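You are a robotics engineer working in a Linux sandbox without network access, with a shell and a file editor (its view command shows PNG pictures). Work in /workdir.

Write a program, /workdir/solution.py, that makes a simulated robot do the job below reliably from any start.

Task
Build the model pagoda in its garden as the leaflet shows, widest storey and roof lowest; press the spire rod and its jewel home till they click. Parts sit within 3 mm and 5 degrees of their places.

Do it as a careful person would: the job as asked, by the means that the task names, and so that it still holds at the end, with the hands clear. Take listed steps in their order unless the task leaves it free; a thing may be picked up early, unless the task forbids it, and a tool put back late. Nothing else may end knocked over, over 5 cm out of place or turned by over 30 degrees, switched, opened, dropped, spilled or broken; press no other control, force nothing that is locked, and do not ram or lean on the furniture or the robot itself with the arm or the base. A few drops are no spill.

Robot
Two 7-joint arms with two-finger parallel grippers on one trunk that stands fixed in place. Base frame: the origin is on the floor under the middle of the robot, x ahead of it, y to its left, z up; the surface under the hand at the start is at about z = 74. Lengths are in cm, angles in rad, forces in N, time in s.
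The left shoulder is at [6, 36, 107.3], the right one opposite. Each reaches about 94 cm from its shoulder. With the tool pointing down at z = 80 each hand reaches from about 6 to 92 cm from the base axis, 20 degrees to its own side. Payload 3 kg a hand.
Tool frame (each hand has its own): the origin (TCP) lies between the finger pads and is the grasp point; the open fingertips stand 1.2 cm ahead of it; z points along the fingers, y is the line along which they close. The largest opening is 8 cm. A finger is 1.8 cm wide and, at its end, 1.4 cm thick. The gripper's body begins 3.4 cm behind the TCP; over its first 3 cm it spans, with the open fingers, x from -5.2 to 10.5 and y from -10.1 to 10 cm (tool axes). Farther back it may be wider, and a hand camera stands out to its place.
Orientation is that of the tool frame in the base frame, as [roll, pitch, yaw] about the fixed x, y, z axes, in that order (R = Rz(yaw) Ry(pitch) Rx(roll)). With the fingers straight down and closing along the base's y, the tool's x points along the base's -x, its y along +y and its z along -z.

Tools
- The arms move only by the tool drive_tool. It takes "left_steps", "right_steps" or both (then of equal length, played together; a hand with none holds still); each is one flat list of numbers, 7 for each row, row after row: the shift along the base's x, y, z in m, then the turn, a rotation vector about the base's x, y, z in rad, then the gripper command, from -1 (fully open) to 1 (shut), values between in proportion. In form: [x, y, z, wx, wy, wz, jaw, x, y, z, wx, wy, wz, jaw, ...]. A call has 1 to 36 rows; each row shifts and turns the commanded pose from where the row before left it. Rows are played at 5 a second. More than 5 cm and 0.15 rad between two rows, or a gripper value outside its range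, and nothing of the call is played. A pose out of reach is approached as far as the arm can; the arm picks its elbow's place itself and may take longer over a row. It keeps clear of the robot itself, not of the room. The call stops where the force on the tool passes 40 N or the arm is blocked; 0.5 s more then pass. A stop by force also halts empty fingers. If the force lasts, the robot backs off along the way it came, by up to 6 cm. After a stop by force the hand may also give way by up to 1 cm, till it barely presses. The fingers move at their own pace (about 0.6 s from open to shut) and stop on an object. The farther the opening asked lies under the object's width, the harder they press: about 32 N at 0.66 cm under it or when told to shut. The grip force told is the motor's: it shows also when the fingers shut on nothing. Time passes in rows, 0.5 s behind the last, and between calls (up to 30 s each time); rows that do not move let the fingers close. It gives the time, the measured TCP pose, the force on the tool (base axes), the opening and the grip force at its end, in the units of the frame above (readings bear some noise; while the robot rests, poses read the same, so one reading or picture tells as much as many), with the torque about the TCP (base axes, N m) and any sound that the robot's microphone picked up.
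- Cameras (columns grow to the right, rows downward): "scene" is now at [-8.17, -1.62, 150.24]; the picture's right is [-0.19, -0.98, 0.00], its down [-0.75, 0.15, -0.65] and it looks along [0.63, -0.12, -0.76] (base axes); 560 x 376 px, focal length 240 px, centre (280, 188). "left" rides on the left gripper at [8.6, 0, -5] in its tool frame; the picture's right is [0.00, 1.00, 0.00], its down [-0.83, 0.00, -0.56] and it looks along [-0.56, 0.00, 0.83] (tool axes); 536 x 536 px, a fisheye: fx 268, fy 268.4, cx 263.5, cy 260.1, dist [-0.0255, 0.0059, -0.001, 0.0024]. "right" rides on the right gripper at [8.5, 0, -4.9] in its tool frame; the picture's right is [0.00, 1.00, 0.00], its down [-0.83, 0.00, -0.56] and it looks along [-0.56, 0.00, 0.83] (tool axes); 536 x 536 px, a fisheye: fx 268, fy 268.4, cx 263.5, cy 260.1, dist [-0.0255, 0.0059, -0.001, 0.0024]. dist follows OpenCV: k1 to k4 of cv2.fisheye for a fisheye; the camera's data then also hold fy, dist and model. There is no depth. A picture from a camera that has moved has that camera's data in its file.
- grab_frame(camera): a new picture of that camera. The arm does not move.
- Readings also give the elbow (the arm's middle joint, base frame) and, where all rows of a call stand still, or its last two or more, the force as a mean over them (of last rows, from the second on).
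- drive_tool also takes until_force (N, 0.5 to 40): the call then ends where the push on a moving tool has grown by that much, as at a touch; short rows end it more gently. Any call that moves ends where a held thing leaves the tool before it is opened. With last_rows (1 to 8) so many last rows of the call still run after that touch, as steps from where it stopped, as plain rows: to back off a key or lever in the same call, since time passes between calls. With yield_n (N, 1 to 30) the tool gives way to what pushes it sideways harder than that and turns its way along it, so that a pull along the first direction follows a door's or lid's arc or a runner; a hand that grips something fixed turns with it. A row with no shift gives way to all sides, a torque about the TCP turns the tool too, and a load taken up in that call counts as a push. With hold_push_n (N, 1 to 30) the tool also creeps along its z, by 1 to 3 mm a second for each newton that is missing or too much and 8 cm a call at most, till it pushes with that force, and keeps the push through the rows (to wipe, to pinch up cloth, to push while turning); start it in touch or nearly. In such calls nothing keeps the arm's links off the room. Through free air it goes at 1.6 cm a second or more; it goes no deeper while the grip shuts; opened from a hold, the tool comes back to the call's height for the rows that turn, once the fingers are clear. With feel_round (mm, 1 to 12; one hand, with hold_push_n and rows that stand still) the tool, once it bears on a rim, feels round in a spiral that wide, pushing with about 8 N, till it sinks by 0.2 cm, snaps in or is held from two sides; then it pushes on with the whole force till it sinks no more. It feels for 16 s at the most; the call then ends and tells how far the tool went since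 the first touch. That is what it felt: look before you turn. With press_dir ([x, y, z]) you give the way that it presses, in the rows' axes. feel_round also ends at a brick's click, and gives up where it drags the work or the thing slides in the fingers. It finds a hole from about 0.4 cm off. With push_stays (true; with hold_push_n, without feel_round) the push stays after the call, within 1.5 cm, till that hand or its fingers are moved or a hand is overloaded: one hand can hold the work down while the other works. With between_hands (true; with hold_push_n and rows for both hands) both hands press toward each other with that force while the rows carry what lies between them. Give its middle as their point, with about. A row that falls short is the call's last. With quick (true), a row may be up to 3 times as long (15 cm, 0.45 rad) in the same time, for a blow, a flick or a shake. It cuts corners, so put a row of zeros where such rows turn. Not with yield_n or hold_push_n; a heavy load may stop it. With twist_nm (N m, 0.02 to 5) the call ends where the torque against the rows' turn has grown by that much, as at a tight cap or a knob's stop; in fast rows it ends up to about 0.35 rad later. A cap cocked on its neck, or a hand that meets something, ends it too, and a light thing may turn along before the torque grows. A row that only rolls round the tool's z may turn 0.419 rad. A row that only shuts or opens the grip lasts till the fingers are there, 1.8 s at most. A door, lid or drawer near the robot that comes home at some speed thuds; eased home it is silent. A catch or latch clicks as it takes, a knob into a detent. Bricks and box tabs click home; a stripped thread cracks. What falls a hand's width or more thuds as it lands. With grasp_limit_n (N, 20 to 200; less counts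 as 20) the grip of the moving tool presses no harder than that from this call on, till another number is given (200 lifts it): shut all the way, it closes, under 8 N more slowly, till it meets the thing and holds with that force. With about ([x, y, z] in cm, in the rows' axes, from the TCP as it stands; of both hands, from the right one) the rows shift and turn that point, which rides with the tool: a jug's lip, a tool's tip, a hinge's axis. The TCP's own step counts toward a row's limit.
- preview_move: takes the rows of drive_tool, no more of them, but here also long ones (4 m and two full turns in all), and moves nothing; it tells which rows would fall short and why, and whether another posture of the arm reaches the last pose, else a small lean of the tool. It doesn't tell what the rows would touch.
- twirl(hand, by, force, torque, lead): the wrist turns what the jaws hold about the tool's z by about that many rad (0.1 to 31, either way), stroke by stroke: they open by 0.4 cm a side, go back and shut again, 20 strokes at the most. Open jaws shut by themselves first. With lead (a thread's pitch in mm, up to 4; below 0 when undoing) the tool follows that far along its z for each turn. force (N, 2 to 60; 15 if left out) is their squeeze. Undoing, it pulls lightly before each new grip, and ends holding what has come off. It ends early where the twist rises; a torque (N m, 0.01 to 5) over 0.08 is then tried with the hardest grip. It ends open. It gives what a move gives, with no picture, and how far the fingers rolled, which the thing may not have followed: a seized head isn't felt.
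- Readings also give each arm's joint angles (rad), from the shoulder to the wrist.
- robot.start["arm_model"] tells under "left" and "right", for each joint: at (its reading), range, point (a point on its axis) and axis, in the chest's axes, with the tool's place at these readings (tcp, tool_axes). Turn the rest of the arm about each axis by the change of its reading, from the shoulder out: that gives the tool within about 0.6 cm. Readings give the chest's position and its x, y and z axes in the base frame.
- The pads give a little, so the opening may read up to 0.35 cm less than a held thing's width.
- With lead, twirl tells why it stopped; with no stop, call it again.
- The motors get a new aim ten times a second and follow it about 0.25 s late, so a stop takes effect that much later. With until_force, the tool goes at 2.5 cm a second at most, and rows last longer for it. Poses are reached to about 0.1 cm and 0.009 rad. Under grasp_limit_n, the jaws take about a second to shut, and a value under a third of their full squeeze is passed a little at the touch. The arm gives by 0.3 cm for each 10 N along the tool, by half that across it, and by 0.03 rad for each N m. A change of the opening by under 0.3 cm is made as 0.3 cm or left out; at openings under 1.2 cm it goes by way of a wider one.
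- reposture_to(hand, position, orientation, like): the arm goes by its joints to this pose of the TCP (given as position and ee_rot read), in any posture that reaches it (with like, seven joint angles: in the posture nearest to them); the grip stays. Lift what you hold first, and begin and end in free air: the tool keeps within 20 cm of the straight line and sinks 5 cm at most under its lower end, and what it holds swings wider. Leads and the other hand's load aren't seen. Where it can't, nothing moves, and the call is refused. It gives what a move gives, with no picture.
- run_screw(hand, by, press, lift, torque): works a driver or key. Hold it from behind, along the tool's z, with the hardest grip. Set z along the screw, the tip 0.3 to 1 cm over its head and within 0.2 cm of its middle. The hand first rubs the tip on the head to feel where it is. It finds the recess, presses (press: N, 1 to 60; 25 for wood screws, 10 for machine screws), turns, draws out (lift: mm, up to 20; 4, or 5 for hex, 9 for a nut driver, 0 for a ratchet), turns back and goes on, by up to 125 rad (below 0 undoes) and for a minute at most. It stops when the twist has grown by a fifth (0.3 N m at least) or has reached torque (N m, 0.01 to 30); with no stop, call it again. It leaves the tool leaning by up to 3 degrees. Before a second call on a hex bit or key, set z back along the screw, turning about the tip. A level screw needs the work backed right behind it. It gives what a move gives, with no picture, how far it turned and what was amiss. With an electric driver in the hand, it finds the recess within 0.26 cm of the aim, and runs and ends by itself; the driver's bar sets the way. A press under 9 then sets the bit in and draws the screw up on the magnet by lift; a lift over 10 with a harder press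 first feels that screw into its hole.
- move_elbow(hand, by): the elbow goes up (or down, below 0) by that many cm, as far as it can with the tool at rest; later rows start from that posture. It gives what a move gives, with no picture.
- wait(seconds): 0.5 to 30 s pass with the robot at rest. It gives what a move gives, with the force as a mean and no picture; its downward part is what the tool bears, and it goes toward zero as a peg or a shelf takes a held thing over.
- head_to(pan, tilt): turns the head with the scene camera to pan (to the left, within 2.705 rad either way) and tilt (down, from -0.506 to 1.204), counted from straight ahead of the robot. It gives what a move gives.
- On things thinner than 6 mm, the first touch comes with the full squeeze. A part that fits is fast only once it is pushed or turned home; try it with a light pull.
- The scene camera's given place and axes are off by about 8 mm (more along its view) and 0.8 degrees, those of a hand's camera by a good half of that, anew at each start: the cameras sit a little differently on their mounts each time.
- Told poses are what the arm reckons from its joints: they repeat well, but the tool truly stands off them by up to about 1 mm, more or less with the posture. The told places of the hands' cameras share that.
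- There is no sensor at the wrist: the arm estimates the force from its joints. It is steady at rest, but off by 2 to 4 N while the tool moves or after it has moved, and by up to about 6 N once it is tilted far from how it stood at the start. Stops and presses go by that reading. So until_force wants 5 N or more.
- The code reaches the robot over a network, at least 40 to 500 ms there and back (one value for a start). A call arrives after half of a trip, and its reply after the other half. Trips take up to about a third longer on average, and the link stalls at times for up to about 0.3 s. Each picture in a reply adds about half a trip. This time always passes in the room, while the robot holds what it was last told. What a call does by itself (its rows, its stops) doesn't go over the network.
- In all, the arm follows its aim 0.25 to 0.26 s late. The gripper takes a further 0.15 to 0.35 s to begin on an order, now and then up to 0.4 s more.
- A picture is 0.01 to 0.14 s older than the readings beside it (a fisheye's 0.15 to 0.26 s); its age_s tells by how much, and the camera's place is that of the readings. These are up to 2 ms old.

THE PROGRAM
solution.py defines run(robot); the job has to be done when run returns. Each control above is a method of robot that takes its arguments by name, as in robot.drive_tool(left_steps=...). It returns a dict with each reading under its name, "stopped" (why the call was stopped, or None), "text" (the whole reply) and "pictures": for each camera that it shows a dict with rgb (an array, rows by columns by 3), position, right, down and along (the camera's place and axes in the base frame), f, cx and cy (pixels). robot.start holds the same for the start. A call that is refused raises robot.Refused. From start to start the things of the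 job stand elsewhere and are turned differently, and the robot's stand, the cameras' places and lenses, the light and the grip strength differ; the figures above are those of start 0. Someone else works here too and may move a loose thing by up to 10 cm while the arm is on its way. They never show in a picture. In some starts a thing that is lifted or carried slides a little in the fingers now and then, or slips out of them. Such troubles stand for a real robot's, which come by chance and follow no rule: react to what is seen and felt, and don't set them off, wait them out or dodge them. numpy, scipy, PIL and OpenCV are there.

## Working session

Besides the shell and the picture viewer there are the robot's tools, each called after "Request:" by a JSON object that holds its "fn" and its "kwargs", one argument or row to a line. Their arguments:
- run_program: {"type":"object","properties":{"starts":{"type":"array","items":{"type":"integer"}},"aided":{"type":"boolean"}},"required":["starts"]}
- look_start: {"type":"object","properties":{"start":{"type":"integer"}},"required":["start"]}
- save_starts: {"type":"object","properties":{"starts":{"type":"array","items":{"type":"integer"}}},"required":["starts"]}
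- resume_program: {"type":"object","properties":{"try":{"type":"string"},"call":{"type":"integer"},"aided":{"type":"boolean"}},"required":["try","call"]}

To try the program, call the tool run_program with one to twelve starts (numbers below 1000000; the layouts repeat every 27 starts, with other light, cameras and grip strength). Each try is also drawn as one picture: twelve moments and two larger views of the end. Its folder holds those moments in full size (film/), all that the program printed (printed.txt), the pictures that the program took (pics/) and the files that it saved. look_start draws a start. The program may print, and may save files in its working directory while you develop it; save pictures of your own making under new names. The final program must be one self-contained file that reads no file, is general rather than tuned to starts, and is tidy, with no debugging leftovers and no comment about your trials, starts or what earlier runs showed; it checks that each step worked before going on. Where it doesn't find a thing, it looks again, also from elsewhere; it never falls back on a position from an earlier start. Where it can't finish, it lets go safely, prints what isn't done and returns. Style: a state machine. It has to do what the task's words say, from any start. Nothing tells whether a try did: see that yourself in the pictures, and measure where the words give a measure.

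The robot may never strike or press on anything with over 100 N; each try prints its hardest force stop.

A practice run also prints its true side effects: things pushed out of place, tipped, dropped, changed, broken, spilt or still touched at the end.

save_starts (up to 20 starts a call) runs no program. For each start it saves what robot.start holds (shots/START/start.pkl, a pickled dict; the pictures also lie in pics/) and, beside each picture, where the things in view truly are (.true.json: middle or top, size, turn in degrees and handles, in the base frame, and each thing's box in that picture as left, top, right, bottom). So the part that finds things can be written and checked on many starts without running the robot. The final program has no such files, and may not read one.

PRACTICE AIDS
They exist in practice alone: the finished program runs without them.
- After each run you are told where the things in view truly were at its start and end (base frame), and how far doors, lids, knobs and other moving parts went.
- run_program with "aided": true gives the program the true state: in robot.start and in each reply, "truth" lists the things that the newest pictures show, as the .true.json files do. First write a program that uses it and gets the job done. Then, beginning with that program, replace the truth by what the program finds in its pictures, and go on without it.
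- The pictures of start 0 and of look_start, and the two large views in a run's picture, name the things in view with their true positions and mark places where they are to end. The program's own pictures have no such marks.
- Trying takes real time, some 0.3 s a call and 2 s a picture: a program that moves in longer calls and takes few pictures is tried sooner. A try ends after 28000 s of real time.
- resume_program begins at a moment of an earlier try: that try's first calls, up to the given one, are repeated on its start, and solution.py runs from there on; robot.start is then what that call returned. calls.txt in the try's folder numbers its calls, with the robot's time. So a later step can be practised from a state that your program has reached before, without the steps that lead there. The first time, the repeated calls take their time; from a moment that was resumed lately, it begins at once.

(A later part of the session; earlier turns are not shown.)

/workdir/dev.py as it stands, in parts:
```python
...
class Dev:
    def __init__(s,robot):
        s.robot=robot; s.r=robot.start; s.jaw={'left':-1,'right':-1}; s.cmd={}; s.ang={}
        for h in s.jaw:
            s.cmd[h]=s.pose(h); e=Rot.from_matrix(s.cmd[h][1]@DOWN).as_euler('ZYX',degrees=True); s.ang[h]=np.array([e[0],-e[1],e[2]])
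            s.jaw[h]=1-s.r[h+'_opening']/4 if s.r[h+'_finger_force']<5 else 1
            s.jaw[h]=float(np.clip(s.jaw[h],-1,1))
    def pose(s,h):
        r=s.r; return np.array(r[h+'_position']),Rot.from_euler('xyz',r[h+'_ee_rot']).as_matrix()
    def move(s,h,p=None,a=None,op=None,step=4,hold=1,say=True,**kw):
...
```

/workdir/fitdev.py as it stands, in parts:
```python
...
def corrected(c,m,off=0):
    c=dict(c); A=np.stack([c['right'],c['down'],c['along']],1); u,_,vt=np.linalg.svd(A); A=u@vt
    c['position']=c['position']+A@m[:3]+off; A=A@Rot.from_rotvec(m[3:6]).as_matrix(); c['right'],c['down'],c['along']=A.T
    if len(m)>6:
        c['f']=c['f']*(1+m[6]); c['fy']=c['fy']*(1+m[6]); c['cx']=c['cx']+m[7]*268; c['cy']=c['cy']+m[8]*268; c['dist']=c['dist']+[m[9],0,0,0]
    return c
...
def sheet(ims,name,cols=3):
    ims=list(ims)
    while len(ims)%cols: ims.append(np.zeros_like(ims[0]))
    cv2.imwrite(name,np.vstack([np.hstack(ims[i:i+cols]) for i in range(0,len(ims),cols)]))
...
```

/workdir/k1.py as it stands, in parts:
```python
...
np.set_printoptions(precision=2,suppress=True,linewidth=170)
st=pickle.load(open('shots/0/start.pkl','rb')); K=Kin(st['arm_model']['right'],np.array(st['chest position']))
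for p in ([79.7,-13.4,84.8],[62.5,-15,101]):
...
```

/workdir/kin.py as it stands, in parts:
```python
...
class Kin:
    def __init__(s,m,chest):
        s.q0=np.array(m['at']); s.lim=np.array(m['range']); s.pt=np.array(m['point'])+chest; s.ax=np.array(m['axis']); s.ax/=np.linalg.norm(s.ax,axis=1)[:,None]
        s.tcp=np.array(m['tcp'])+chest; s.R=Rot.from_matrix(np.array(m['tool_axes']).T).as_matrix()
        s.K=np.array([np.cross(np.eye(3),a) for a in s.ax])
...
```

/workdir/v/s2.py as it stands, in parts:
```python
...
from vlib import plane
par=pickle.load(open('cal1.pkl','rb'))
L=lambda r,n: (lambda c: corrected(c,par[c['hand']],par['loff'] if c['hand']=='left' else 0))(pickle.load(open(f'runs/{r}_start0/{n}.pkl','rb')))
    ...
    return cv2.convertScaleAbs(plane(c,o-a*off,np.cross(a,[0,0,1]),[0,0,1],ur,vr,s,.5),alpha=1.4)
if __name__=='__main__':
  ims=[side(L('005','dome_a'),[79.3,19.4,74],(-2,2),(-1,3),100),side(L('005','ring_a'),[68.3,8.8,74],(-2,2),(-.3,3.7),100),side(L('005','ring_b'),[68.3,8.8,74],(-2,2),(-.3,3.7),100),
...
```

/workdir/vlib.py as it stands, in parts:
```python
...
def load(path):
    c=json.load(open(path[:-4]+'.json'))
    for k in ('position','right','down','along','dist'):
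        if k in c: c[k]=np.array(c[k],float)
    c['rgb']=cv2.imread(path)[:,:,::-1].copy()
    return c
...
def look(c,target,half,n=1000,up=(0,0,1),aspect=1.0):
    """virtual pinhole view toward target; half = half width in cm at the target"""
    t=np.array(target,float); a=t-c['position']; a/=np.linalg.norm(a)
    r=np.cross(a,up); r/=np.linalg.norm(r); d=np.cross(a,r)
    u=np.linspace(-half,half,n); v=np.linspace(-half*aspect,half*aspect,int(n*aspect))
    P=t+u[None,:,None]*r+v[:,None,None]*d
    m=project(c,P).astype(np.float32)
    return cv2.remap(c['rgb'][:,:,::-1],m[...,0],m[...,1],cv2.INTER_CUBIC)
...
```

View /workdir/v/a.png

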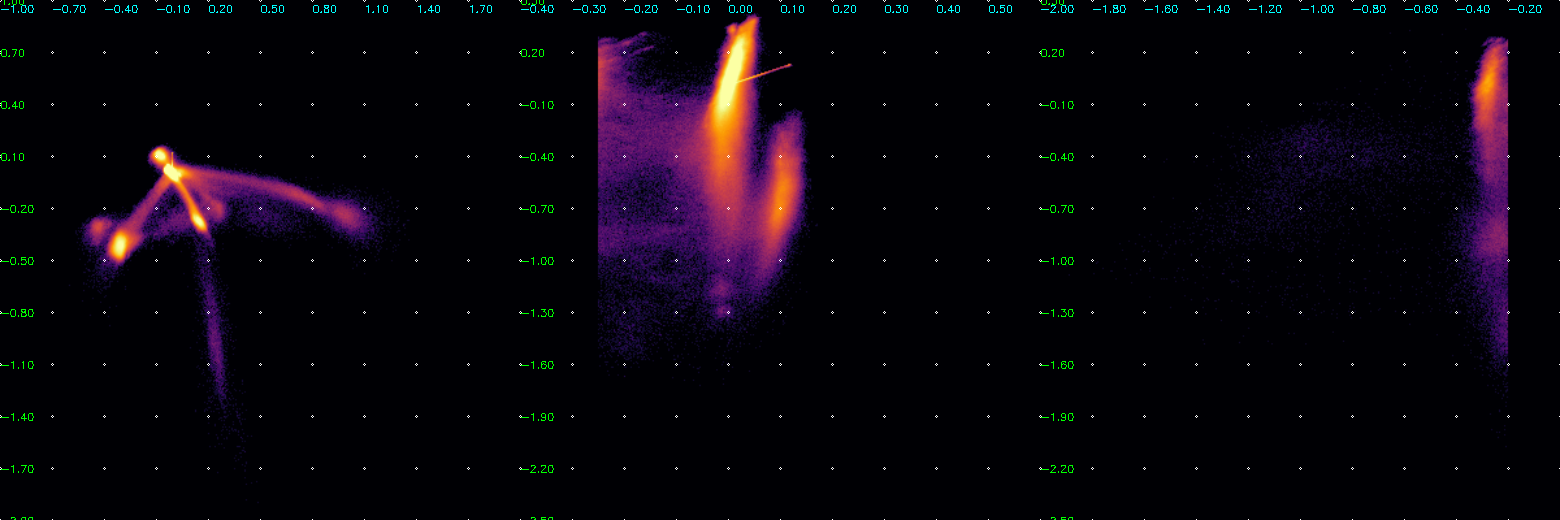

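```bash
mkdir -p /workdir/src; cd /workdir/src; cat > 1_geometry.py <<'E'
"""Builds the model pagoda in its garden with two arms and their hand cameras.

Lengths are in cm, angles in rad. A pose is a 4x4 matrix in the base frame.
"""
from dataclasses import dataclass, field
from itertools import product

import cv2
import numpy as np
from scipy.spatial import ConvexHull
from scipy.spatial.transform import Rotation

TABLE = 74.0
WORK_AREA = ((20.0, -82.0), (99.0, 52.0))
DEGREE = np.pi / 180
QUARTER = np.pi / 2


# ---------------------------------------------------------------- geometry

def frame(shift=(0, 0, 0), turn=(0, 0, 0)):
    """The pose with this origin and this rotation vector."""
    pose = np.eye(4)
    pose[:3, :3] = cv2.Rodrigues(np.array(turn, float))[0]
    pose[:3, 3] = shift
    return pose


def yawed(angle):
    return frame(turn=(0, 0, angle))


def pitched(angle):
    return frame(turn=(0, angle, 0))


def lifted(height):
    return frame((0, 0, height))


def inverse(pose):
    return np.linalg.inv(pose)


def placed(pose, points):
    return np.asarray(points, float) @ pose[:3, :3].T + pose[:3, 3]


def length(vectors):
    return np.sqrt(np.einsum("...i,...i", vectors, vectors))


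def unit(vectors):
    return vectors / np.maximum(length(vectors), 1e-9)[..., None]


def turn_between(start, end):
    """The rotation vector, in base axes, that turns one pose into the other."""
    return Rotation.from_matrix(end[:3, :3] @ start[:3, :3].T).as_rotvec()


def turn_onto(start, end):
    """The rotation vector that lays one unit vector onto another."""
    axis = np.cross(start, end)
    return unit(axis) * np.arctan2(length(axis), np.dot(start, end))


def turned_about(point, turn):
    return frame(point, turn) @ frame(-np.asarray(point))


def wrapped(angle, period=2 * np.pi):
    return (angle + period / 2) % period - period / 2


def lean(pose):
    """How far the pose's z is from straight up."""
    return np.arccos(np.clip(pose[2, 2], -1, 1))


def pointing(position, yaw=0.0, tilt=0.0):
    """A tool pose: fingers down, then tilted away from the camera's side, then turned."""
    return frame(position, (0, 0, yaw)) @ pitched(np.pi - tilt)


def swing_and_yaw(tool):
    swing = turn_onto(np.array([0, 0, -1.0]), tool[:3, 2])
    level = frame(turn=-swing) @ tool
    return swing, np.arctan2(-level[0, 1], level[1, 1])


def shares(distance, angle, stride):
    """Progress after each row of a move, gentler at both ends."""
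    count = int(np.ceil(max(distance / stride, angle / 0.12))) + 1
    steps = np.ones(count)
    steps[[0, -1]] = 0.5
    return np.cumsum(steps) / steps.sum()


def straight(start, end, stride):
    """Poses along the direct way between two poses."""
    shift, turn = end[:3, 3] - start[:3, 3], turn_between(start, end)
    return [frame(start[:3, 3] + s * shift, s * turn) @ frame(-start[:3, 3]) @ start
            for s in shares(length(shift), length(turn), stride)]


def sweep(start, end, spin, stride):
    """Poses between two tool poses, turning the way round that is nearest to spin."""
    (swing, yaw), (end_swing, end_yaw) = swing_and_yaw(start), swing_and_yaw(end)
    spin += wrapped(end_yaw - yaw - spin)
    shift, tip = end[:3, 3] - start[:3, 3], end_swing - swing
    return [frame(start[:3, 3] + s * shift, swing + s * tip) @ pointing((0, 0, 0), yaw + s * spin)
            for s in shares(length(shift), abs(spin) + length(tip), stride)]


def box_corners(low, high):
    return np.array(list(product(*zip(low, high))), float)


E
cat > 4_arms.py <<'E'
# ---------------------------------------------------------------- arms

OPEN = 8.0
CAMERA = np.array([8.6, 0.0, -5.5])
PALM_BOXES = [((-2.5, -10.1, -6.5), (2.5, 10.1, -3.4)), ((-3.3, -10.1, -11.0), (3.3, 10.1, -6.5)),
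              ((-5.2, -1.8, -8.5), (-2.5, 1.8, -4.4))]
CAMERA_BOXES = [((7.0, -1.8, -9.0), (10.7, 1.8, -4.4)), ((2.5, -1.6, -12.0), (9.0, 1.6, -6.5))]
LINK_RADIUS = 6.5


def finger_boxes(opening):
    inner = opening / 2
    boxes = [((-0.9, inner, -1.1), (0.9, inner + 1.4, 1.2)),
             ((-1.0, inner + 0.3, -3.4), (1.0, inner + 2.7, -1.1))]
    return boxes + [((a[0], -b[1], a[2]), (b[0], -a[1], b[2])) for a, b in boxes]


def hand_boxes(opening):
    return finger_boxes(opening) + PALM_BOXES + CAMERA_BOXES


def box_gap(tools, boxes, spheres):
    """For each tool pose, the room between its boxes and the table or the nearest sphere."""
    corners = np.vstack([box_corners(*box) for box in boxes])
    gaps = (tools[:, 2, :3] @ corners.T).min(1) + tools[:, 2, 3] - TABLE
    low, high = np.array(boxes, np.float32).transpose(1, 0, 2)
    for i, tool in enumerate(tools):
        local = (spheres[:, :3] - tool[:3, 3]) @ tool[:3, :3]
        outside = np.maximum(low.min(0) - local, local - high.max(0)).max(1)
        near = outside < spheres[:, 3] + 3
        if near.any():
            local = local[near, None].astype(np.float32)
            room = length(np.maximum(np.maximum(low - local, local - high), 0)).min(1)
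            gaps[i] = min(gaps[i], (room - spheres[near, 3]).min())
    return gaps


class Arm:
    """One arm: its kinematics, its latest readings and what it holds."""

    def __init__(self, side, start):
        model = start["arm_model"][side]
        chest = frame(start["chest position"])
        chest[:3, :3] = np.transpose(start["chest axes"])
        self.side = side
        self.sign = 1 if side == "left" else -1
        self.zero = np.array(model["at"])
        self.limits = np.array(model["range"]).T
        self.points = placed(chest, model["point"])
        self.axes = unit(np.array(model["axis"]) @ chest[:3, :3].T)
        self.tool = chest @ frame(model["tcp"], Rotation.from_matrix(np.transpose(model["tool_axes"])).as_rotvec())
        self.park = pointing((42, 46 * self.sign, TABLE + 28))
        self.mount = np.eye(4)
        self.asked = OPEN
        self.load = None
        self.grip = None
        self.read(start)

    def read(self, reply):
        turn = Rotation.from_euler("xyz", reply[self.side + "_ee_rot"]).as_rotvec()
        self.pose = frame(reply[self.side + "_position"], turn)
        self.joints = np.array(reply[self.side + "_joint angles"])
        self.opening = reply[self.side + "_opening"]
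        self.force = np.array(reply[self.side + "_force"])
        if self.load:
            self.load.pose = self.pose @ self.grip

    def forward(self, joints):
        """Tool poses, joint axes and joint points for rows of joint angles."""
        moved = np.tile(np.eye(4), (len(joints), 1, 1))
        axes, points = [], []
        for axis, point, angle in zip(self.axes, self.points, (joints - self.zero).T):
            axes.append(moved[:, :3, :3] @ axis)
            points.append(moved[:, :3, :3] @ point + moved[:, :3, 3])
            cross, angle = np.cross(np.eye(3), axis), angle[:, None, None]
            turn = np.eye(3) + np.sin(angle) * cross + (1 - np.cos(angle)) * (cross @ cross)
            moved[:, :3, :3] = moved[:, :3, :3] @ turn
            moved[:, :3, 3] = points[-1] - moved[:, :3, :3] @ point
        return moved @ self.tool, np.stack(axes, 1), np.stack(points, 1)

    def solve(self, tools):
        """Joint angles for tool poses, and how much each strains the arm: inf if out of reach."""
        offset = tools[:, :2, 3] - 15 * tools[:, :2, 2] - self.points[0, :2]
        bearing = np.arctan2(offset[:, 1], offset[:, 0])
        joints = np.tile([0, 0.4, 0, 1.8, 0, 1.0, 0], (len(tools), 1))
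        joints[:, 0] = bearing
        joints[:, 6] = bearing - np.arctan2(-tools[:, 0, 1], tools[:, 1, 1])
        for step in range(22):
            poses, axes, points = self.forward(joints)
            twist = np.cross(poses[:, :3, :3], tools[:, :3, :3], axis=1).sum(2) / 2
            error = np.c_[(tools[:, :3, 3] - poses[:, :3, 3]) / 30, twist]
            slope = np.concatenate([np.cross(axes, poses[:, None, :3, 3] - points) / 30, axes], 2)
            settle = -joints * [0, 0, 0.4 * (step < 16), 0, 0, 0, 0]
            wanted = error - np.einsum("nij,ni->nj", slope, settle)
            pull = np.linalg.solve(slope.transpose(0, 2, 1) @ slope + 0.004 * np.eye(6), wanted[..., None])
            change = (slope @ pull)[..., 0] + settle
            joints += change / np.maximum(1, abs(change).max(1) / 0.5)[:, None]
            joints[:, :6] = joints[:, :6].clip(*self.limits[:, :6])
        middle = self.limits[:, 6].mean()
        joints[:, 6] = middle + wrapped(joints[:, 6] - middle)
        spare = np.stack([joints[:, 3] - 0.8, 2.72 - joints[:, 3], joints[:, 5] - 0.25, 2.6 - joints[:, 5],
                          2.0 - abs(joints[:, 4]), self.limits[1, 6] - middle - 0.2 - abs(joints[:, 6] - middle)], 1)
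        reached = (length(error) < 0.004) & (spare.min(1) > 0)
        return joints, np.where(reached, (np.maximum(0.4 - spare, 0) ** 2).sum(1) * 6, np.inf)

    def spin_to(self, joints):
        """How far the tool turns about itself on the joints' direct way to these angles."""
        poses = self.forward(np.linspace(self.joints, joints, 12))[0]
        yaws = np.unwrap([swing_and_yaw(pose)[1] for pose in poses])
        return yaws[-1] - yaws[0]

    def links(self, joints):
        """Middles of the spheres that cover wrist and forearm."""
        poses, _, points = self.forward(joints)
        wrist = [poses[:, :3, 3] - back * poses[:, :3, 2] for back in (15, 21)]
        forearm = [points[:, 5] + s * (points[:, 3] - points[:, 5]) for s in (0, 0.2, 0.4, 0.6, 0.8)]
        return np.stack(wrist + forearm, 1)

    def link_gap(self, joints, spheres):
        links = self.links(joints)
        gaps = links[..., 2].min(1) - TABLE
        tall = spheres[spheres[:, 2] + spheres[:, 3] > links[..., 2].min() - LINK_RADIUS - 3][::3]
        if len(tall):
            gaps = np.minimum(gaps, [(length(row[:, None] - tall[:, :3]) - tall[:, 3]).min() for row in links])
        return gaps - LINK_RADIUS

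    def spheres(self):
        """This arm as an obstacle for the other one."""
        grids = [np.array(list(product(*[np.linspace(a, b, int((b - a) / 1.7) + 2) for a, b in zip(*box)])))
                 for box in hand_boxes(self.opening)]
        hand = placed(self.pose, np.vstack(grids))
        links = np.repeat(self.links(self.joints[None])[0], 3, axis=0)
        return np.vstack([np.c_[hand, np.full(len(hand), 0.5)], np.c_[links, np.full(len(links), LINK_RADIUS)]])


def rows_for(start, poses, opening):
    rows = []
    for last, pose in zip([start] + poses, poses):
        rows += [*(pose[:3, 3] - last[:3, 3]) / 100, *turn_between(last, pose), 1 - opening / 4]
    return [float(number) for number in rows]


class Rig:
    """Moves the arms. Every move starts from the measured pose."""

    def __init__(self, robot):
        self.robot = robot
        self.arms = [Arm(side, robot.start) for side in ("right", "left")]
        self.clicked = False

    def other(self, arm):
        return self.arms[arm is self.arms[0]]

    def read(self, reply):
        """Takes in a reply's readings; tells whether its move went through."""
        for arm in self.arms:
            arm.read(reply)
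        self.clicked |= any(word in str(reply.get("heard")) for word in ("snap", "click"))
        return not reply["stopped"] and not any("out of reach" in key for key in reply)

    def drive(self, arm, poses, **guard):
        rows = rows_for(arm.pose, poses + poses[-1:], arm.asked)
        for first in range(0, len(rows), 36 * 7):
            if not self.read(self.robot.drive_tool(**{arm.side + "_steps": rows[first:first + 36 * 7]}, **guard)):
                return False
        return True

    def creep(self, arm, goal, stride=0.45, force=8):
        """A slow straight move that ends at a touch."""
        return self.drive(arm, straight(arm.pose, goal, stride), until_force=force)

    def set_jaws(self, arm, opening):
        arm.asked = min(opening, OPEN)
        self.drive(arm, [arm.pose] * 3)

    def route(self, arm, goal, spheres):
        """The lowest clear way to a pose, as legs up, across and down; None if there is none."""
        joints, strain = arm.solve(goal[None])
        if np.isinf(strain[0]):
            return None
        spin = arm.spin_to(joints[0])
        boxes = hand_boxes(arm.opening) + finger_boxes(max(arm.asked, arm.opening))
        loaded, lowest, stride = boxes, TABLE + 11.5, 4.5
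        if arm.load:
            corners = placed(arm.grip, arm.load.shape.corners)
            loaded = boxes + [(corners.min(0), corners.max(0))]
            lowest, stride = TABLE + 5 + length(arm.grip[:3, 3]), 3.5
        for height in np.arange(lowest, TABLE + 42, 2.0):
            start, end = [lifted(max(height - pose[2, 3], 0)) @ pose for pose in (arm.pose, goal)]
            legs = [straight(arm.pose, start, 3), sweep(start, end, spin, stride), straight(end, goal, 3)]
            across = np.array([start] + sweep(start, end, spin, 1.5))
            if box_gap(across, loaded, spheres).min() < 1.5:
                continue
            if box_gap(np.array(legs[0] + legs[2]), boxes, spheres).min() < 0.3:
                return None
            if arm.link_gap(arm.solve(across[::2])[0], spheres).min() > 1:
                return [leg for leg in legs if len(leg) > 1]
        return None

    def allowed(self, arm, legs):
        """Asks the robot whether it can follow these legs."""
        poses = [pose for leg in legs for pose in leg[::-1][::4][::-1]]
        if not poses:
            return True
        reply = self.robot.preview_move(**{arm.side + "_steps": rows_for(arm.pose, poses, arm.asked)})
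        return not any("fall short" in key for key in reply)

    def travel(self, arm, goal, spheres):
        """Goes to a pose through free air; tells whether it got there."""
        legs = self.route(arm, goal, np.vstack([spheres, self.other(arm).spheres()]))
        if legs is None or not self.allowed(arm, legs):
            return False
        poses = [pose for leg in legs for pose in leg + leg[-1:]]
        return not poses or self.drive(arm, poses)


E
cat > /workdir/build.sh <<'E'
#!/bin/bash
cd /workdir; cat src/[0-9]_*.py > sol.py
E
chmod +x /workdir/build.sh; cd /workdir; ./build.sh; python - <<'E'
import sol,pickle,numpy as np,time
from sol import *
np.set_printoptions(precision=2,suppress=True,linewidth=170)
s=pickle.load(open('shots/0/start.pkl','rb'))
for side in ('right','left'):
    a=Arm(side,s); print(a.limits[:,6])
    t=time.time(); T=np.array([pointing((62,-15,80),y*DEGREE) for y in range(-180,180,15)]); q,c=a.solve(T); print(c,time.time()-t)
a=Arm('left',s)
for x in (30,34,38,42,80,84,86,88,90,93,96):
    T=np.array([pointing((x,36,77),0,t*DEGREE) for t in range(-30,60,10)]); q,c=a.solve(T); print(x,c)
E
```

```text
[-3.65  2.08]
[0.07 0.07 0.47  inf  inf  inf  inf 0.29 0.07 0.07 0.07 0.07 0.07 0.07 0.07 0.07 0.07 0.07 0.07 0.07 0.07 0.07 0.07 0.07] 0.01034235954284668
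[-3.65  2.08]
[0.   0.   0.   0.   0.   0.   0.   0.   0.   0.   0.   0.   0.   0.   0.   0.02 0.58  inf  inf  inf 0.75 0.06 0.   0.  ] 0.00995182991027832
30 [inf inf inf inf inf inf inf inf inf]
34 [0.92  inf  inf  inf  inf  inf  inf  inf  inf]
38 [0.43 1.01  inf  inf  inf  inf  inf  inf  inf]
42 [0.11 0.44 1.46  inf  inf  inf  inf  inf  inf]
80 [ inf  inf 0.25 0.   0.07 0.92  inf  inf  inf]
84 [ inf  inf  inf 0.38 0.   0.48  inf  inf  inf]
86 [ inf  inf  inf  inf 0.1  0.29  inf  inf  inf]
88 [ inf  inf  inf  inf 0.76 0.16  inf  inf  inf]
90 [ inf  inf  inf  inf  inf 0.45 0.81  inf  inf]
93 [inf inf inf inf inf inf inf inf inf]
96 [inf inf inf inf inf inf inf inf inf]
```

```bash
cd /workdir; python - <<'E'
import re
s=open('src/4_arms.py').read()
s=s.replace("""        spare = np.stack([joints[:, 3] - 0.8, 2.72 - joints[:, 3], joints[:, 5] - 0.25, 2.6 - joints[:, 5],
                          2.0 - abs(joints[:, 4]),""","""        spare = np.stack([joints[:, 3] - 0.5, 2.95 - joints[:, 3], joints[:, 5] + 0.45, 2.6 - joints[:, 5],
                          2.4 - abs(joints[:, 4]),""")
s=s.replace("settle = -joints * [0, 0, 0.4 * (step < 16), 0, 0, 0, 0]","settle = -joints * [0, 0, 0.4, 0, 0.1, 0, 0] * (step < 14)")
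s=s.replace("range(22)","range(26)").replace("0.004 * np.eye(6)","(0.004 if step < 14 else 0.0005) * np.eye(6)")
open('src/4_arms.py','w').write(s)
E
./build.sh; cat > solution.py <<'E'
import sys; sys.path.insert(0,'/workdir')
from sol import *
import pickle,time
def run(robot):
    rig=Rig(robot); none=np.zeros((0,4)); rng=np.random.default_rng(0)
    for arm in rig.arms: print(rig.travel(arm,arm.park,none),arm.pose[:3,3],arm.joints)
    arm=rig.arms[1]; out=[]; t0=time.time()
    for k in range(420):
        far=k<240
        r=rng.uniform(82,89) if far else rng.uniform(24,42); az=rng.uniform(-30,-5)*DEGREE if far else rng.uniform(-70,0)*DEGREE
        p=np.array([6+r*np.cos(az),36+r*np.sin(az),rng.uniform(75.6,79.5) if far else rng.uniform(76,92)])
        yaw=az+rng.uniform(-45,45)*DEGREE if far else rng.uniform(-180,90)*DEGREE; tilt=rng.uniform(20,55)*DEGREE if far else rng.choice([0,0,20,-20,35])*DEGREE
        if far and k%2: yaw-=np.pi; tilt=-tilt
        g=pointing(p,yaw,tilt); q,c=arm.solve(g[None])
        if np.isinf(c[0]) and k%4>1: continue
        hover=g@lifted(-4); top=lifted(max(0,86-hover[2,3]))@hover
        legs=[sweep(arm.pose,top,arm.spin_to(q[0]),4.5),straight(top,hover,3),straight(hover,g,3)]
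        poses=[pose for leg in legs for pose in leg[::-1][::4][::-1]]
        rep=robot.preview_move(left_steps=rows_for(arm.pose,poses,8))
        out.append((far,r,yaw-az,tilt,p,q[0],c[0],len(poses),{k:v for k,v in rep.items() if k not in('text','pictures')}))
    print(time.time()-t0,len(out)); print(out[0][-1]); pickle.dump(out,open('prev.pkl','wb'))
E
```

```text
(no output)
```

Request:
{"fn": "run_program", "kwargs": {
  "starts": [0]
}}

```text
start 0: the program ran to its end; ended at 192 s after 349 calls; force stops 0; side effects: none; picture: runs/014_start0/film.png
truly, at the start (base frame, cm): widest pagoda storey middle [38.0, -6.1, 75.1], turned -60.0 degrees; widest pagoda roof middle [54.4, -52.7, 75.4], turned 132.0 degrees; wide pagoda storey middle [53.2, 12.2, 75.1], turned 80.0 degrees; wide pagoda roof middle [72.1, -36.2, 75.4], turned -94.0 degrees; middling pagoda storey middle [82.5, -1.4, 75.1], turned -162.0 degrees; middling pagoda roof middle [39.4, -27.3, 75.4], turned 137.0 degrees; narrow pagoda storey middle [43.1, 22.6, 75.1], turned 98.0 degrees; narrow pagoda roof middle [73.4, -50.4, 75.4], turned -96.0 degrees; narrowest pagoda storey middle [66.8, 17.1, 75.1], turned -120.0 degrees; narrowest pagoda roof middle [79.7, -13.4, 76.0], turned -82.0 degrees; model lantern middle [38.1, 14.2, 76.3], turned 138.0 degrees; model lantern middle [46.8, 13.4, 76.3], turned 79.0 degrees; model tree middle [88.1, 20.0, 78.1], turned 175.0 degrees; model stair middle [67.6, 31.2, 75.0], turned 125.0 degrees; spire dome middle [79.3, 19.4, 74.6], turned 86.0 degrees; ring stack middle [68.3, 8.8, 75.7], turned 55.0 degrees
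truly, at the end (base frame, cm): widest pagoda storey middle [38.0, -6.1, 75.1], turned -60.0 degrees; widest pagoda roof middle [54.4, -52.7, 75.4], turned 132.0 degrees; wide pagoda storey middle [53.2, 12.2, 75.1], turned 80.0 degrees; wide pagoda roof middle [72.1, -36.2, 75.4], turned -94.0 degrees; middling pagoda storey middle [82.5, -1.4, 75.1], turned -162.0 degrees; middling pagoda roof middle [39.4, -27.3, 75.4], turned 137.0 degrees; narrow pagoda storey middle [43.1, 22.6, 75.1], turned 98.0 degrees; narrow pagoda roof middle [73.4, -50.4, 75.4], turned -96.0 degrees; narrowest pagoda storey middle [66.8, 17.1, 75.1], turned -120.0 degrees; narrowest pagoda roof middle [79.7, -13.4, 76.0], turned -82.0 degrees; model lantern middle [38.1, 14.2, 76.3], turned 138.0 degrees; model lantern middle [46.8, 13.4, 76.3], turned 79.0 degrees; model tree middle [88.1, 20.0, 78.1], turned 175.0 degrees; model stair middle [67.6, 31.2, 75.0], turned 125.0 degrees; spire dome middle [79.3, 19.4, 74.6], turned 86.0 degrees; ring stack middle [68.3, 8.8, 75.7], turned 55.0 degrees
True [ 41.98 -45.99 102.07] [-0.044 -0.489 -0.225  2.688 -0.133  0.934 -0.166]
True [ 42.01  46.07 102.02] [-0.031 -0.485 -0.243  2.686 -0.14   0.935 -0.164]
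166.6869833469391 345
{'stopped': None, 'every row is in reach': ''}
```

```bash
cd /workdir; python - <<'E'
import pickle,numpy as np
np.set_printoptions(precision=2,suppress=True,linewidth=170)
D=pickle.load(open('runs/014_start0/prev.pkl','rb'))
import collections
C=collections.Counter()
for far,r,dy,t,p,q,c,n,rep in D:
    ok='every row is in reach' in rep; C[far,bool(np.isfinite(c)),ok]+=1
print(C)
print([d[-1] for d in D if 'every row is in reach' not in d[-1]][0])
for far,r,dy,t,p,q,c,n,rep in sorted(D,key=lambda d:(d[0],d[1])):
    ok='every row is in reach' in rep
    if np.isfinite(c)!=ok and (far or r>30):
        why=' '.join(str(v) for k,v in rep.items() if 'short' in k)
        print(far,'%.1f dy%4.0f t%4.0f z%.1f'%(r,np.degrees(dy),np.degrees(t),p[2]),q,'%.1f'%c,n,why[:75])
E
```

```text
Counter({(True, True, True): 177, (False, True, True): 97, (False, False, True): 22, (False, False, False): 17, (True, False, False): 14, (True, False, True): 11, (False, True, False): 7})
{'stopped': None, 'left hand would fall short': 'row 7 (row 7: the arm is stretched; short by 0.9 cm and 0.0 rad; no clear posture reaches the last pose from here)'}
False 30.0 dy  57 t  20 z83.8 [-0.89 -0.31  1.16  3.04 -0.66  0.03  1.74] inf 5 
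False 30.1 dy  59 t   0 z85.7 [ 0.06 -0.23  0.02  3.04  0.01  0.33  1.02] inf 5 
False 30.3 dy  16 t   0 z80.9 [-0.16 -0.66  1.76  2.87  1.41  0.66 -0.66] 0.6 5 row 2, 3 (row 2: joint 2, 4 at its end (1 is at the shoulder); short by 5.6
False 30.3 dy -34 t   0 z76.7 [-1.29 -0.73  2.09  2.65 -1.68 -0.58  1.05] inf 6 
False 31.3 dy 134 t -20 z77.2 [-0.06  0.45  0.68  3.02 -0.1  -0.39  2.09] inf 6 
False 31.4 dy  42 t   0 z79.7 [ 0.74  0.1   0.14  2.96 -0.16  0.08  0.85] inf 5 
False 31.6 dy -44 t  20 z84.5 [ 1.56 -0.32 -1.22  3.04  0.5  -0.08 -1.36] inf 6 
False 32.6 dy 101 t  35 z87.9 [ 0.14 -1.68  1.71  2.71  1.18  1.38  1.2 ] 0.2 6 row 3, 4, 5, 6 (row 3: the arm would meet the robot's body; short by 16.5 c
False 32.8 dy -24 t -20 z76.5 [-1.36 -0.86  2.37  2.13 -2.52 -0.58  2.22] inf 7 
False 33.1 dy   0 t  20 z80.2 [ 0.04  0.25  0.    3.04  0.01 -0.51  0.  ] inf 4 
False 34.1 dy 148 t  35 z81.1 [-0.32 -1.73  1.74  2.41  1.21  1.74  1.81] 0.7 7 row 5, 6, 7 (row 5: the arm would meet the robot's body; short by 1.0 cm an
False 35.6 dy -43 t  35 z91.1 [ 1.36 -0.57 -1.07  3.04  0.43 -0.   -1.4 ] inf 7 
False 37.7 dy  16 t  35 z89.9 [-0.05 -0.86  1.64  2.85  2.06  0.4  -1.  ] 0.6 6 row 3, 4, 5, 6 (row 3: joint 2, 4 at its end (1 is at the shoulder); short 
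False 41.3 dy -28 t  35 z80.2 [-0.26  0.5   0.29  2.82 -0.54 -0.58 -0.35] inf 6 
False 41.5 dy  18 t  35 z82.5 [ 1.05  0.38 -0.15  2.87  0.41 -0.58  0.16] inf 5 
True 83.7 dy-214 t -30 z76.5 [-0.02  1.25  0.22  1.02  0.27  0.49  2.21] inf 9 
True 83.7 dy-212 t -22 z77.9 [ 0.39  1.25  0.16  0.92  0.12  0.66 -3.87] inf 12 
True 84.3 dy-192 t -32 z78.2 [ 0.33  1.19  0.16  1.13  0.03  0.29 -3.47] inf 12 
True 84.6 dy-199 t -35 z76.5 [ 0.2   1.26  0.25  1.09  0.1   0.26 -3.71] inf 12 
True 85.6 dy-192 t -49 z79.1 [ 0.04  1.3   0.39  1.16 -0.18 -0.09 -3.48] inf 12 
True 85.8 dy-215 t -42 z78.6 [-0.02  1.3   0.4   0.99  0.38  0.39  1.97] inf 9 
True 86.1 dy-215 t -30 z77.4 [0.13 1.39 0.17 0.71 0.29 0.65 2.22] inf 9 
True 86.2 dy-197 t -33 z76.3 [ 0.09  1.34  0.15  0.9   0.16  0.37 -3.66] inf 11 
True 86.9 dy-194 t -49 z79.4 [ 0.17  1.34  0.44  1.05 -0.11  0.   -3.61] inf 12 
True 87.1 dy-215 t -46 z79.2 [-0.02  1.35  0.42  0.88  0.44  0.4   1.92] inf 9 
True 87.2 dy   6 t  24 z78.8 [ 0.3   1.48 -0.01  0.5  -0.05  0.74  0.14] inf 6 
```

```bash
cd /workdir; python - <<'E'
s=open('src/4_arms.py').read()
a=s.index("        spare = np.stack("); b=s.index("        reached =")
s=s[:a]+"""        low, high = np.array([[-2.5, -1.0, -1.0, 0.55, -2.2, -0.4, self.limits[0, 6] + 0.1],
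                              [2.5, 1.9, 1.0, 2.92, 2.2, 2.6, self.limits[1, 6] - 0.1]])
        spare = np.minimum(joints - low, high - joints)
"""+s[b:]
open('src/4_arms.py','w').write(s)
E
./build.sh; cat runs/009_start0/solution.py | tail -12; cat runs/010_start0/solution.py | sed -n 3,14p
```

```text
    d=Dev(robot); h='right'
    x,y=79.66,-13.46
    d.move(h,[x,y,84.3],[10,0])
    for z in np.arange(84.0,81.9,-0.15):
        r=d.move(h,[x,y,z],hold=2)
        if r['right_force'][2]>28: break
    d.shot(h,'rodin')
    d.move(h,op=3,hold=4); d.shot(h,'rodfree'); d.move(h,[x,y,92])
    d.move(h,[74.68,-23.55,84],[-82,0],op=3.5); d.shot(h,'jew0')
    d.move(h,[74.68,-23.55,78.5]); d.shot(h,'jew1')
    d.move(h,[74.68,-23.55,75.35],step=.5); d.move(h,op=0,hold=4); d.shot(h,'jew2')
    d.move(h,[74.68,-23.55,78.5],step=1); d.move(h,[70,-23,92]); d.shot(h,'jew3')
def run(robot):
    if 'right_position' not in robot.start: robot.start=robot.wait(seconds=0.5)
    d=Dev(robot); h='right'
    d.move(h,[70,-23,98],[-100,-45]); r=d.move(h,[74,-18,92],[-100,-90]); print(r['right_joint angles'])
    d.ang[h]=np.array([-100.,-90,0]); R=TR(-100,-90)
    top=np.array([79.74,-13.38,83.8]); p=top-R@np.array([-0.62,0,0.6])
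    d.move(h,p+[0,0,2.5],hold=2); d.shot(h,'jover2')
    d.move(h,p+[0,0,0.5],hold=2); d.shot(h,'jover1')
    for z in np.arange(0.2,-2.0,-0.15):
        r=d.move(h,p+[0,0,z],hold=2)
        if r['right_force'][2]>25: break
    d.shot(h,'jin')
```

```bash
cd /workdir; cat > solution.py <<'E'
import sys; sys.path.insert(0,'/workdir')
from sol import *
import pickle,time
def run(robot):
    rig=Rig(robot); R,L=rig.arms; D=DEGREE
    things=pickle.load(open('/workdir/truth27.pkl','rb'))[0]
    def sph(skip=None):
        return np.array([[*t['centre'][:2],74+t['size'][2]-1,1.2] for t in things if skip is None or np.hypot(*(np.array(t['centre'][:2])-skip[:2]))>1])
    def shot(arm,name):
        c=dict(robot.grab_frame(camera=arm.side)['pictures'][arm.side]); c['hand']=arm.side; c['tools']={a.side:a.pose for a in rig.arms}; c['open']={a.side:a.opening for a in rig.arms}
        pickle.dump(c,open(name+'.pkl','wb'))
    def go(arm,g,s=None):
        ok=rig.travel(arm,g,sph() if s is None else s)
        if not ok: print('no way',arm.side,g[:3,3])
        return ok
    def cam(c,yaw,tilt):
        T=pointing((0,0,0),yaw*D,tilt*D); return frame(np.array(c)-T[:3,:3]@CAMERA)@T
    go(R,R.park); go(L,L.park)
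    jobs=[('dome',L,(79.3,19.4,75.35),0,3.5),('lantern',L,(38.1,14.2,78.3),48,4.5),('stair',L,(67.6,31.2,76.2),35,5),('tree',L,(88.1,20,79.2),0,5),('storey',L,(53.2,12.2,76.0),-10,7.5),
          ('jewel',R,(74.68,-23.55,75.35),-82,3.5),('top',R,(79.7,-13.4,78.1),8,4.5),('roof',R,(72.1,-36.2,77.2),-4,6.5)]
    for name,A,p,yaw,op in jobs:
        B=rig.other(A); tilt=20*D if name=='tree' else 0
        g=pointing(p,yaw*D,tilt); A.asked=op
        if not go(A,g@lifted(-5),sph(np.array(p))): continue
        shot(A,name+'_hover'); print(name,rig.creep(A,g)); rig.set_jaws(A,0); print(A.opening); shot(A,name+'_grip'); rig.creep(A,lifted(3)@g); rig.drive(A,straight(A.pose,lifted(14)@g,3))
        s=A.sign; P=np.array([56,4*s,93.])
        for k,(y,e) in enumerate([(90*s,0),(90*s,-20),(55*s,0)]):
            if name in('stair','tree','jewel') and k==2: y=20*s
            if not go(A,pointing(P,-y,tilt)): continue
            dist=19 if name in('top','roof') or k==2 else 17
            t=P-[0,0,{'lantern':2,'tree':2,'roof':2,'top':2}.get(name,0.6)]
            if k==2 and name in('stair','tree','jewel'): dist=23
            if go(B,cam(t+dist*np.array([0,-s*np.cos(e*D),np.sin(e*D)]),90*s,48-e)): shot(B,name+str(k))
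            if k==0: shot(A,name+'_own')
            if k==1: go(B,frame((0,-8*s,0))@B.pose)
        go(B,B.park)
        go(A,lifted(14)@g); rig.drive(A,straight(A.pose,lifted(3)@g,3)); rig.creep(A,lifted(0.03)@g); rig.set_jaws(A,op); rig.creep(A,g@lifted(-5)); A.asked=8; go(A,A.park)
E
```

```text
(no output)
```

Request:
{"fn": "run_program", "kwargs": {
  "starts": [0]
}}

```text
start 0: the program ran to its end; ended at 562 s after 252 calls; force stops 0; side effects: none; picture: runs/015_start0/film.png
truly, at the start (base frame, cm): widest pagoda storey middle [38.0, -6.1, 75.1], turned -60.0 degrees; widest pagoda roof middle [54.4, -52.7, 75.4], turned 132.0 degrees; wide pagoda storey middle [53.2, 12.2, 75.1], turned 80.0 degrees; wide pagoda roof middle [72.1, -36.2, 75.4], turned -94.0 degrees; middling pagoda storey middle [82.5, -1.4, 75.1], turned -162.0 degrees; middling pagoda roof middle [39.4, -27.3, 75.4], turned 137.0 degrees; narrow pagoda storey middle [43.1, 22.6, 75.1], turned 98.0 degrees; narrow pagoda roof middle [73.4, -50.4, 75.4], turned -96.0 degrees; narrowest pagoda storey middle [66.8, 17.1, 75.1], turned -120.0 degrees; narrowest pagoda roof middle [79.7, -13.4, 76.0], turned -82.0 degrees; model lantern middle [38.1, 14.2, 76.3], turned 138.0 degrees; model lantern middle [46.8, 13.4, 76.3], turned 79.0 degrees; model tree middle [88.1, 20.0, 78.1], turned 175.0 degrees; model stair middle [67.6, 31.2, 75.0], turned 125.0 degrees; spire dome middle [79.3, 19.4, 74.6], turned 86.0 degrees; ring stack middle [68.3, 8.8, 75.7], turned 55.0 degrees
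truly, at the end (base frame, cm): widest pagoda storey middle [38.0, -6.1, 75.1], turned -60.0 degrees; widest pagoda roof middle [54.4, -52.7, 75.4], turned 132.0 degrees; wide pagoda storey middle [53.1, 12.1, 75.1], turned 80.0 degrees; wide pagoda roof middle [72.1, -36.1, 75.4], turned -94.0 degrees; middling pagoda storey middle [82.5, -1.4, 75.1], turned -162.0 degrees; middling pagoda roof middle [39.4, -27.3, 75.4], turned 137.0 degrees; narrow pagoda storey middle [43.1, 22.6, 75.1], turned 98.0 degrees; narrow pagoda roof middle [73.4, -50.4, 75.4], turned -96.0 degrees; narrowest pagoda storey middle [66.8, 17.1, 75.1], turned -120.0 degrees; narrowest pagoda roof middle [79.7, -13.3, 76.0], turned -82.0 degrees; model lantern middle [38.2, 14.3, 76.3], turned 138.0 degrees; model lantern middle [46.8, 13.4, 76.3], turned 79.0 degrees; model tree middle [88.1, 20.0, 78.2], turned 175.0 degrees; model stair middle [67.6, 31.2, 75.0], turned 125.0 degrees; spire dome middle [79.3, 19.4, 74.6], turned 85.0 degrees; ring stack middle [68.3, 8.8, 75.7], turned 55.0 degrees
dome True
1.98
no way right [56.         -3.15818025 95.11082716]
no way left [56.  4. 93.]
lantern True
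2.19
no way right [56.         -3.15818025 93.71082716]
no way left [56.  4. 93.]
stair True
2.94
no way right [56.         -3.15818025 95.11082716]
tree True
2.58
storey True
5.22
no way right [56.         -3.15818025 95.11082716]
no way left [56.  4. 93.]
jewel True
1.5
no way left [56.          3.15818025 95.11082716]
top True
2.13
no way right [56. -4. 93.]
roof True
3.87
no way right [56. -4. 93.]
```

```bash
cd /workdir; ls runs/015_start0/*.pkl | xargs -n1 basename | tr '\n' ' '; cat > v/s4.py <<'E'
from fitdev import *
from vlib import look
import os
par=pickle.load(open('cal1.pkl','rb'))
L=lambda n: (lambda c: corrected(c,par[c['hand']],par['loff'] if c['hand']=='left' else 0))(pickle.load(open(f'runs/015_start0/{n}.pkl','rb')))
def view(n,dz,half,size=400):
    c=L(n); A='left' if c['hand']=='right' else 'right'; t=c['tools'][A][:3,3]-[0,0,dz]
    im=cv2.convertScaleAbs(look(c,t,half,size),alpha=1.6); cv2.putText(im,n,(5,15),0,.5,(0,255,255)); return im
if __name__=='__main__':
  ims=[]
  for n,dz,h in [('dome',.7,2),('jewel',.6,2),('lantern',2,3),('stair',1,2.5),('tree',2,4),('storey',1,3.5),('top',2.5,5.5),('roof',2,6)]:
    for k in range(3):
        if os.path.exists(f'runs/015_start0/{n}{k}.pkl'): ims.append(view(n+str(k),dz,h))
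  print(len(ims)); sheet(ims[:16],'v/a.png',4)
E
python v/s4.py
```

```text
dome1.pkl dome_grip.pkl dome_hover.pkl dome_own.pkl jewel1.pkl jewel2.pkl jewel_grip.pkl jewel_hover.pkl jewel_own.pkl lantern1.pkl lantern_grip.pkl lantern_hover.pkl lantern_own.pkl roof0.pkl roof1.pkl roof_grip.pkl roof_hover.pkl roof_own.pkl stair1.pkl stair2.pkl stair_grip.pkl stair_hover.pkl stair_own.pkl storey1.pkl storey_grip.pkl storey_hover.pkl storey_own.pkl top0.pkl top1.pkl top_grip.pkl top_hover.pkl top_own.pkl tree0.pkl tree1.pkl tree2.pkl tree_grip.pkl tree_hover.pkl tree_own.pkl 14
```

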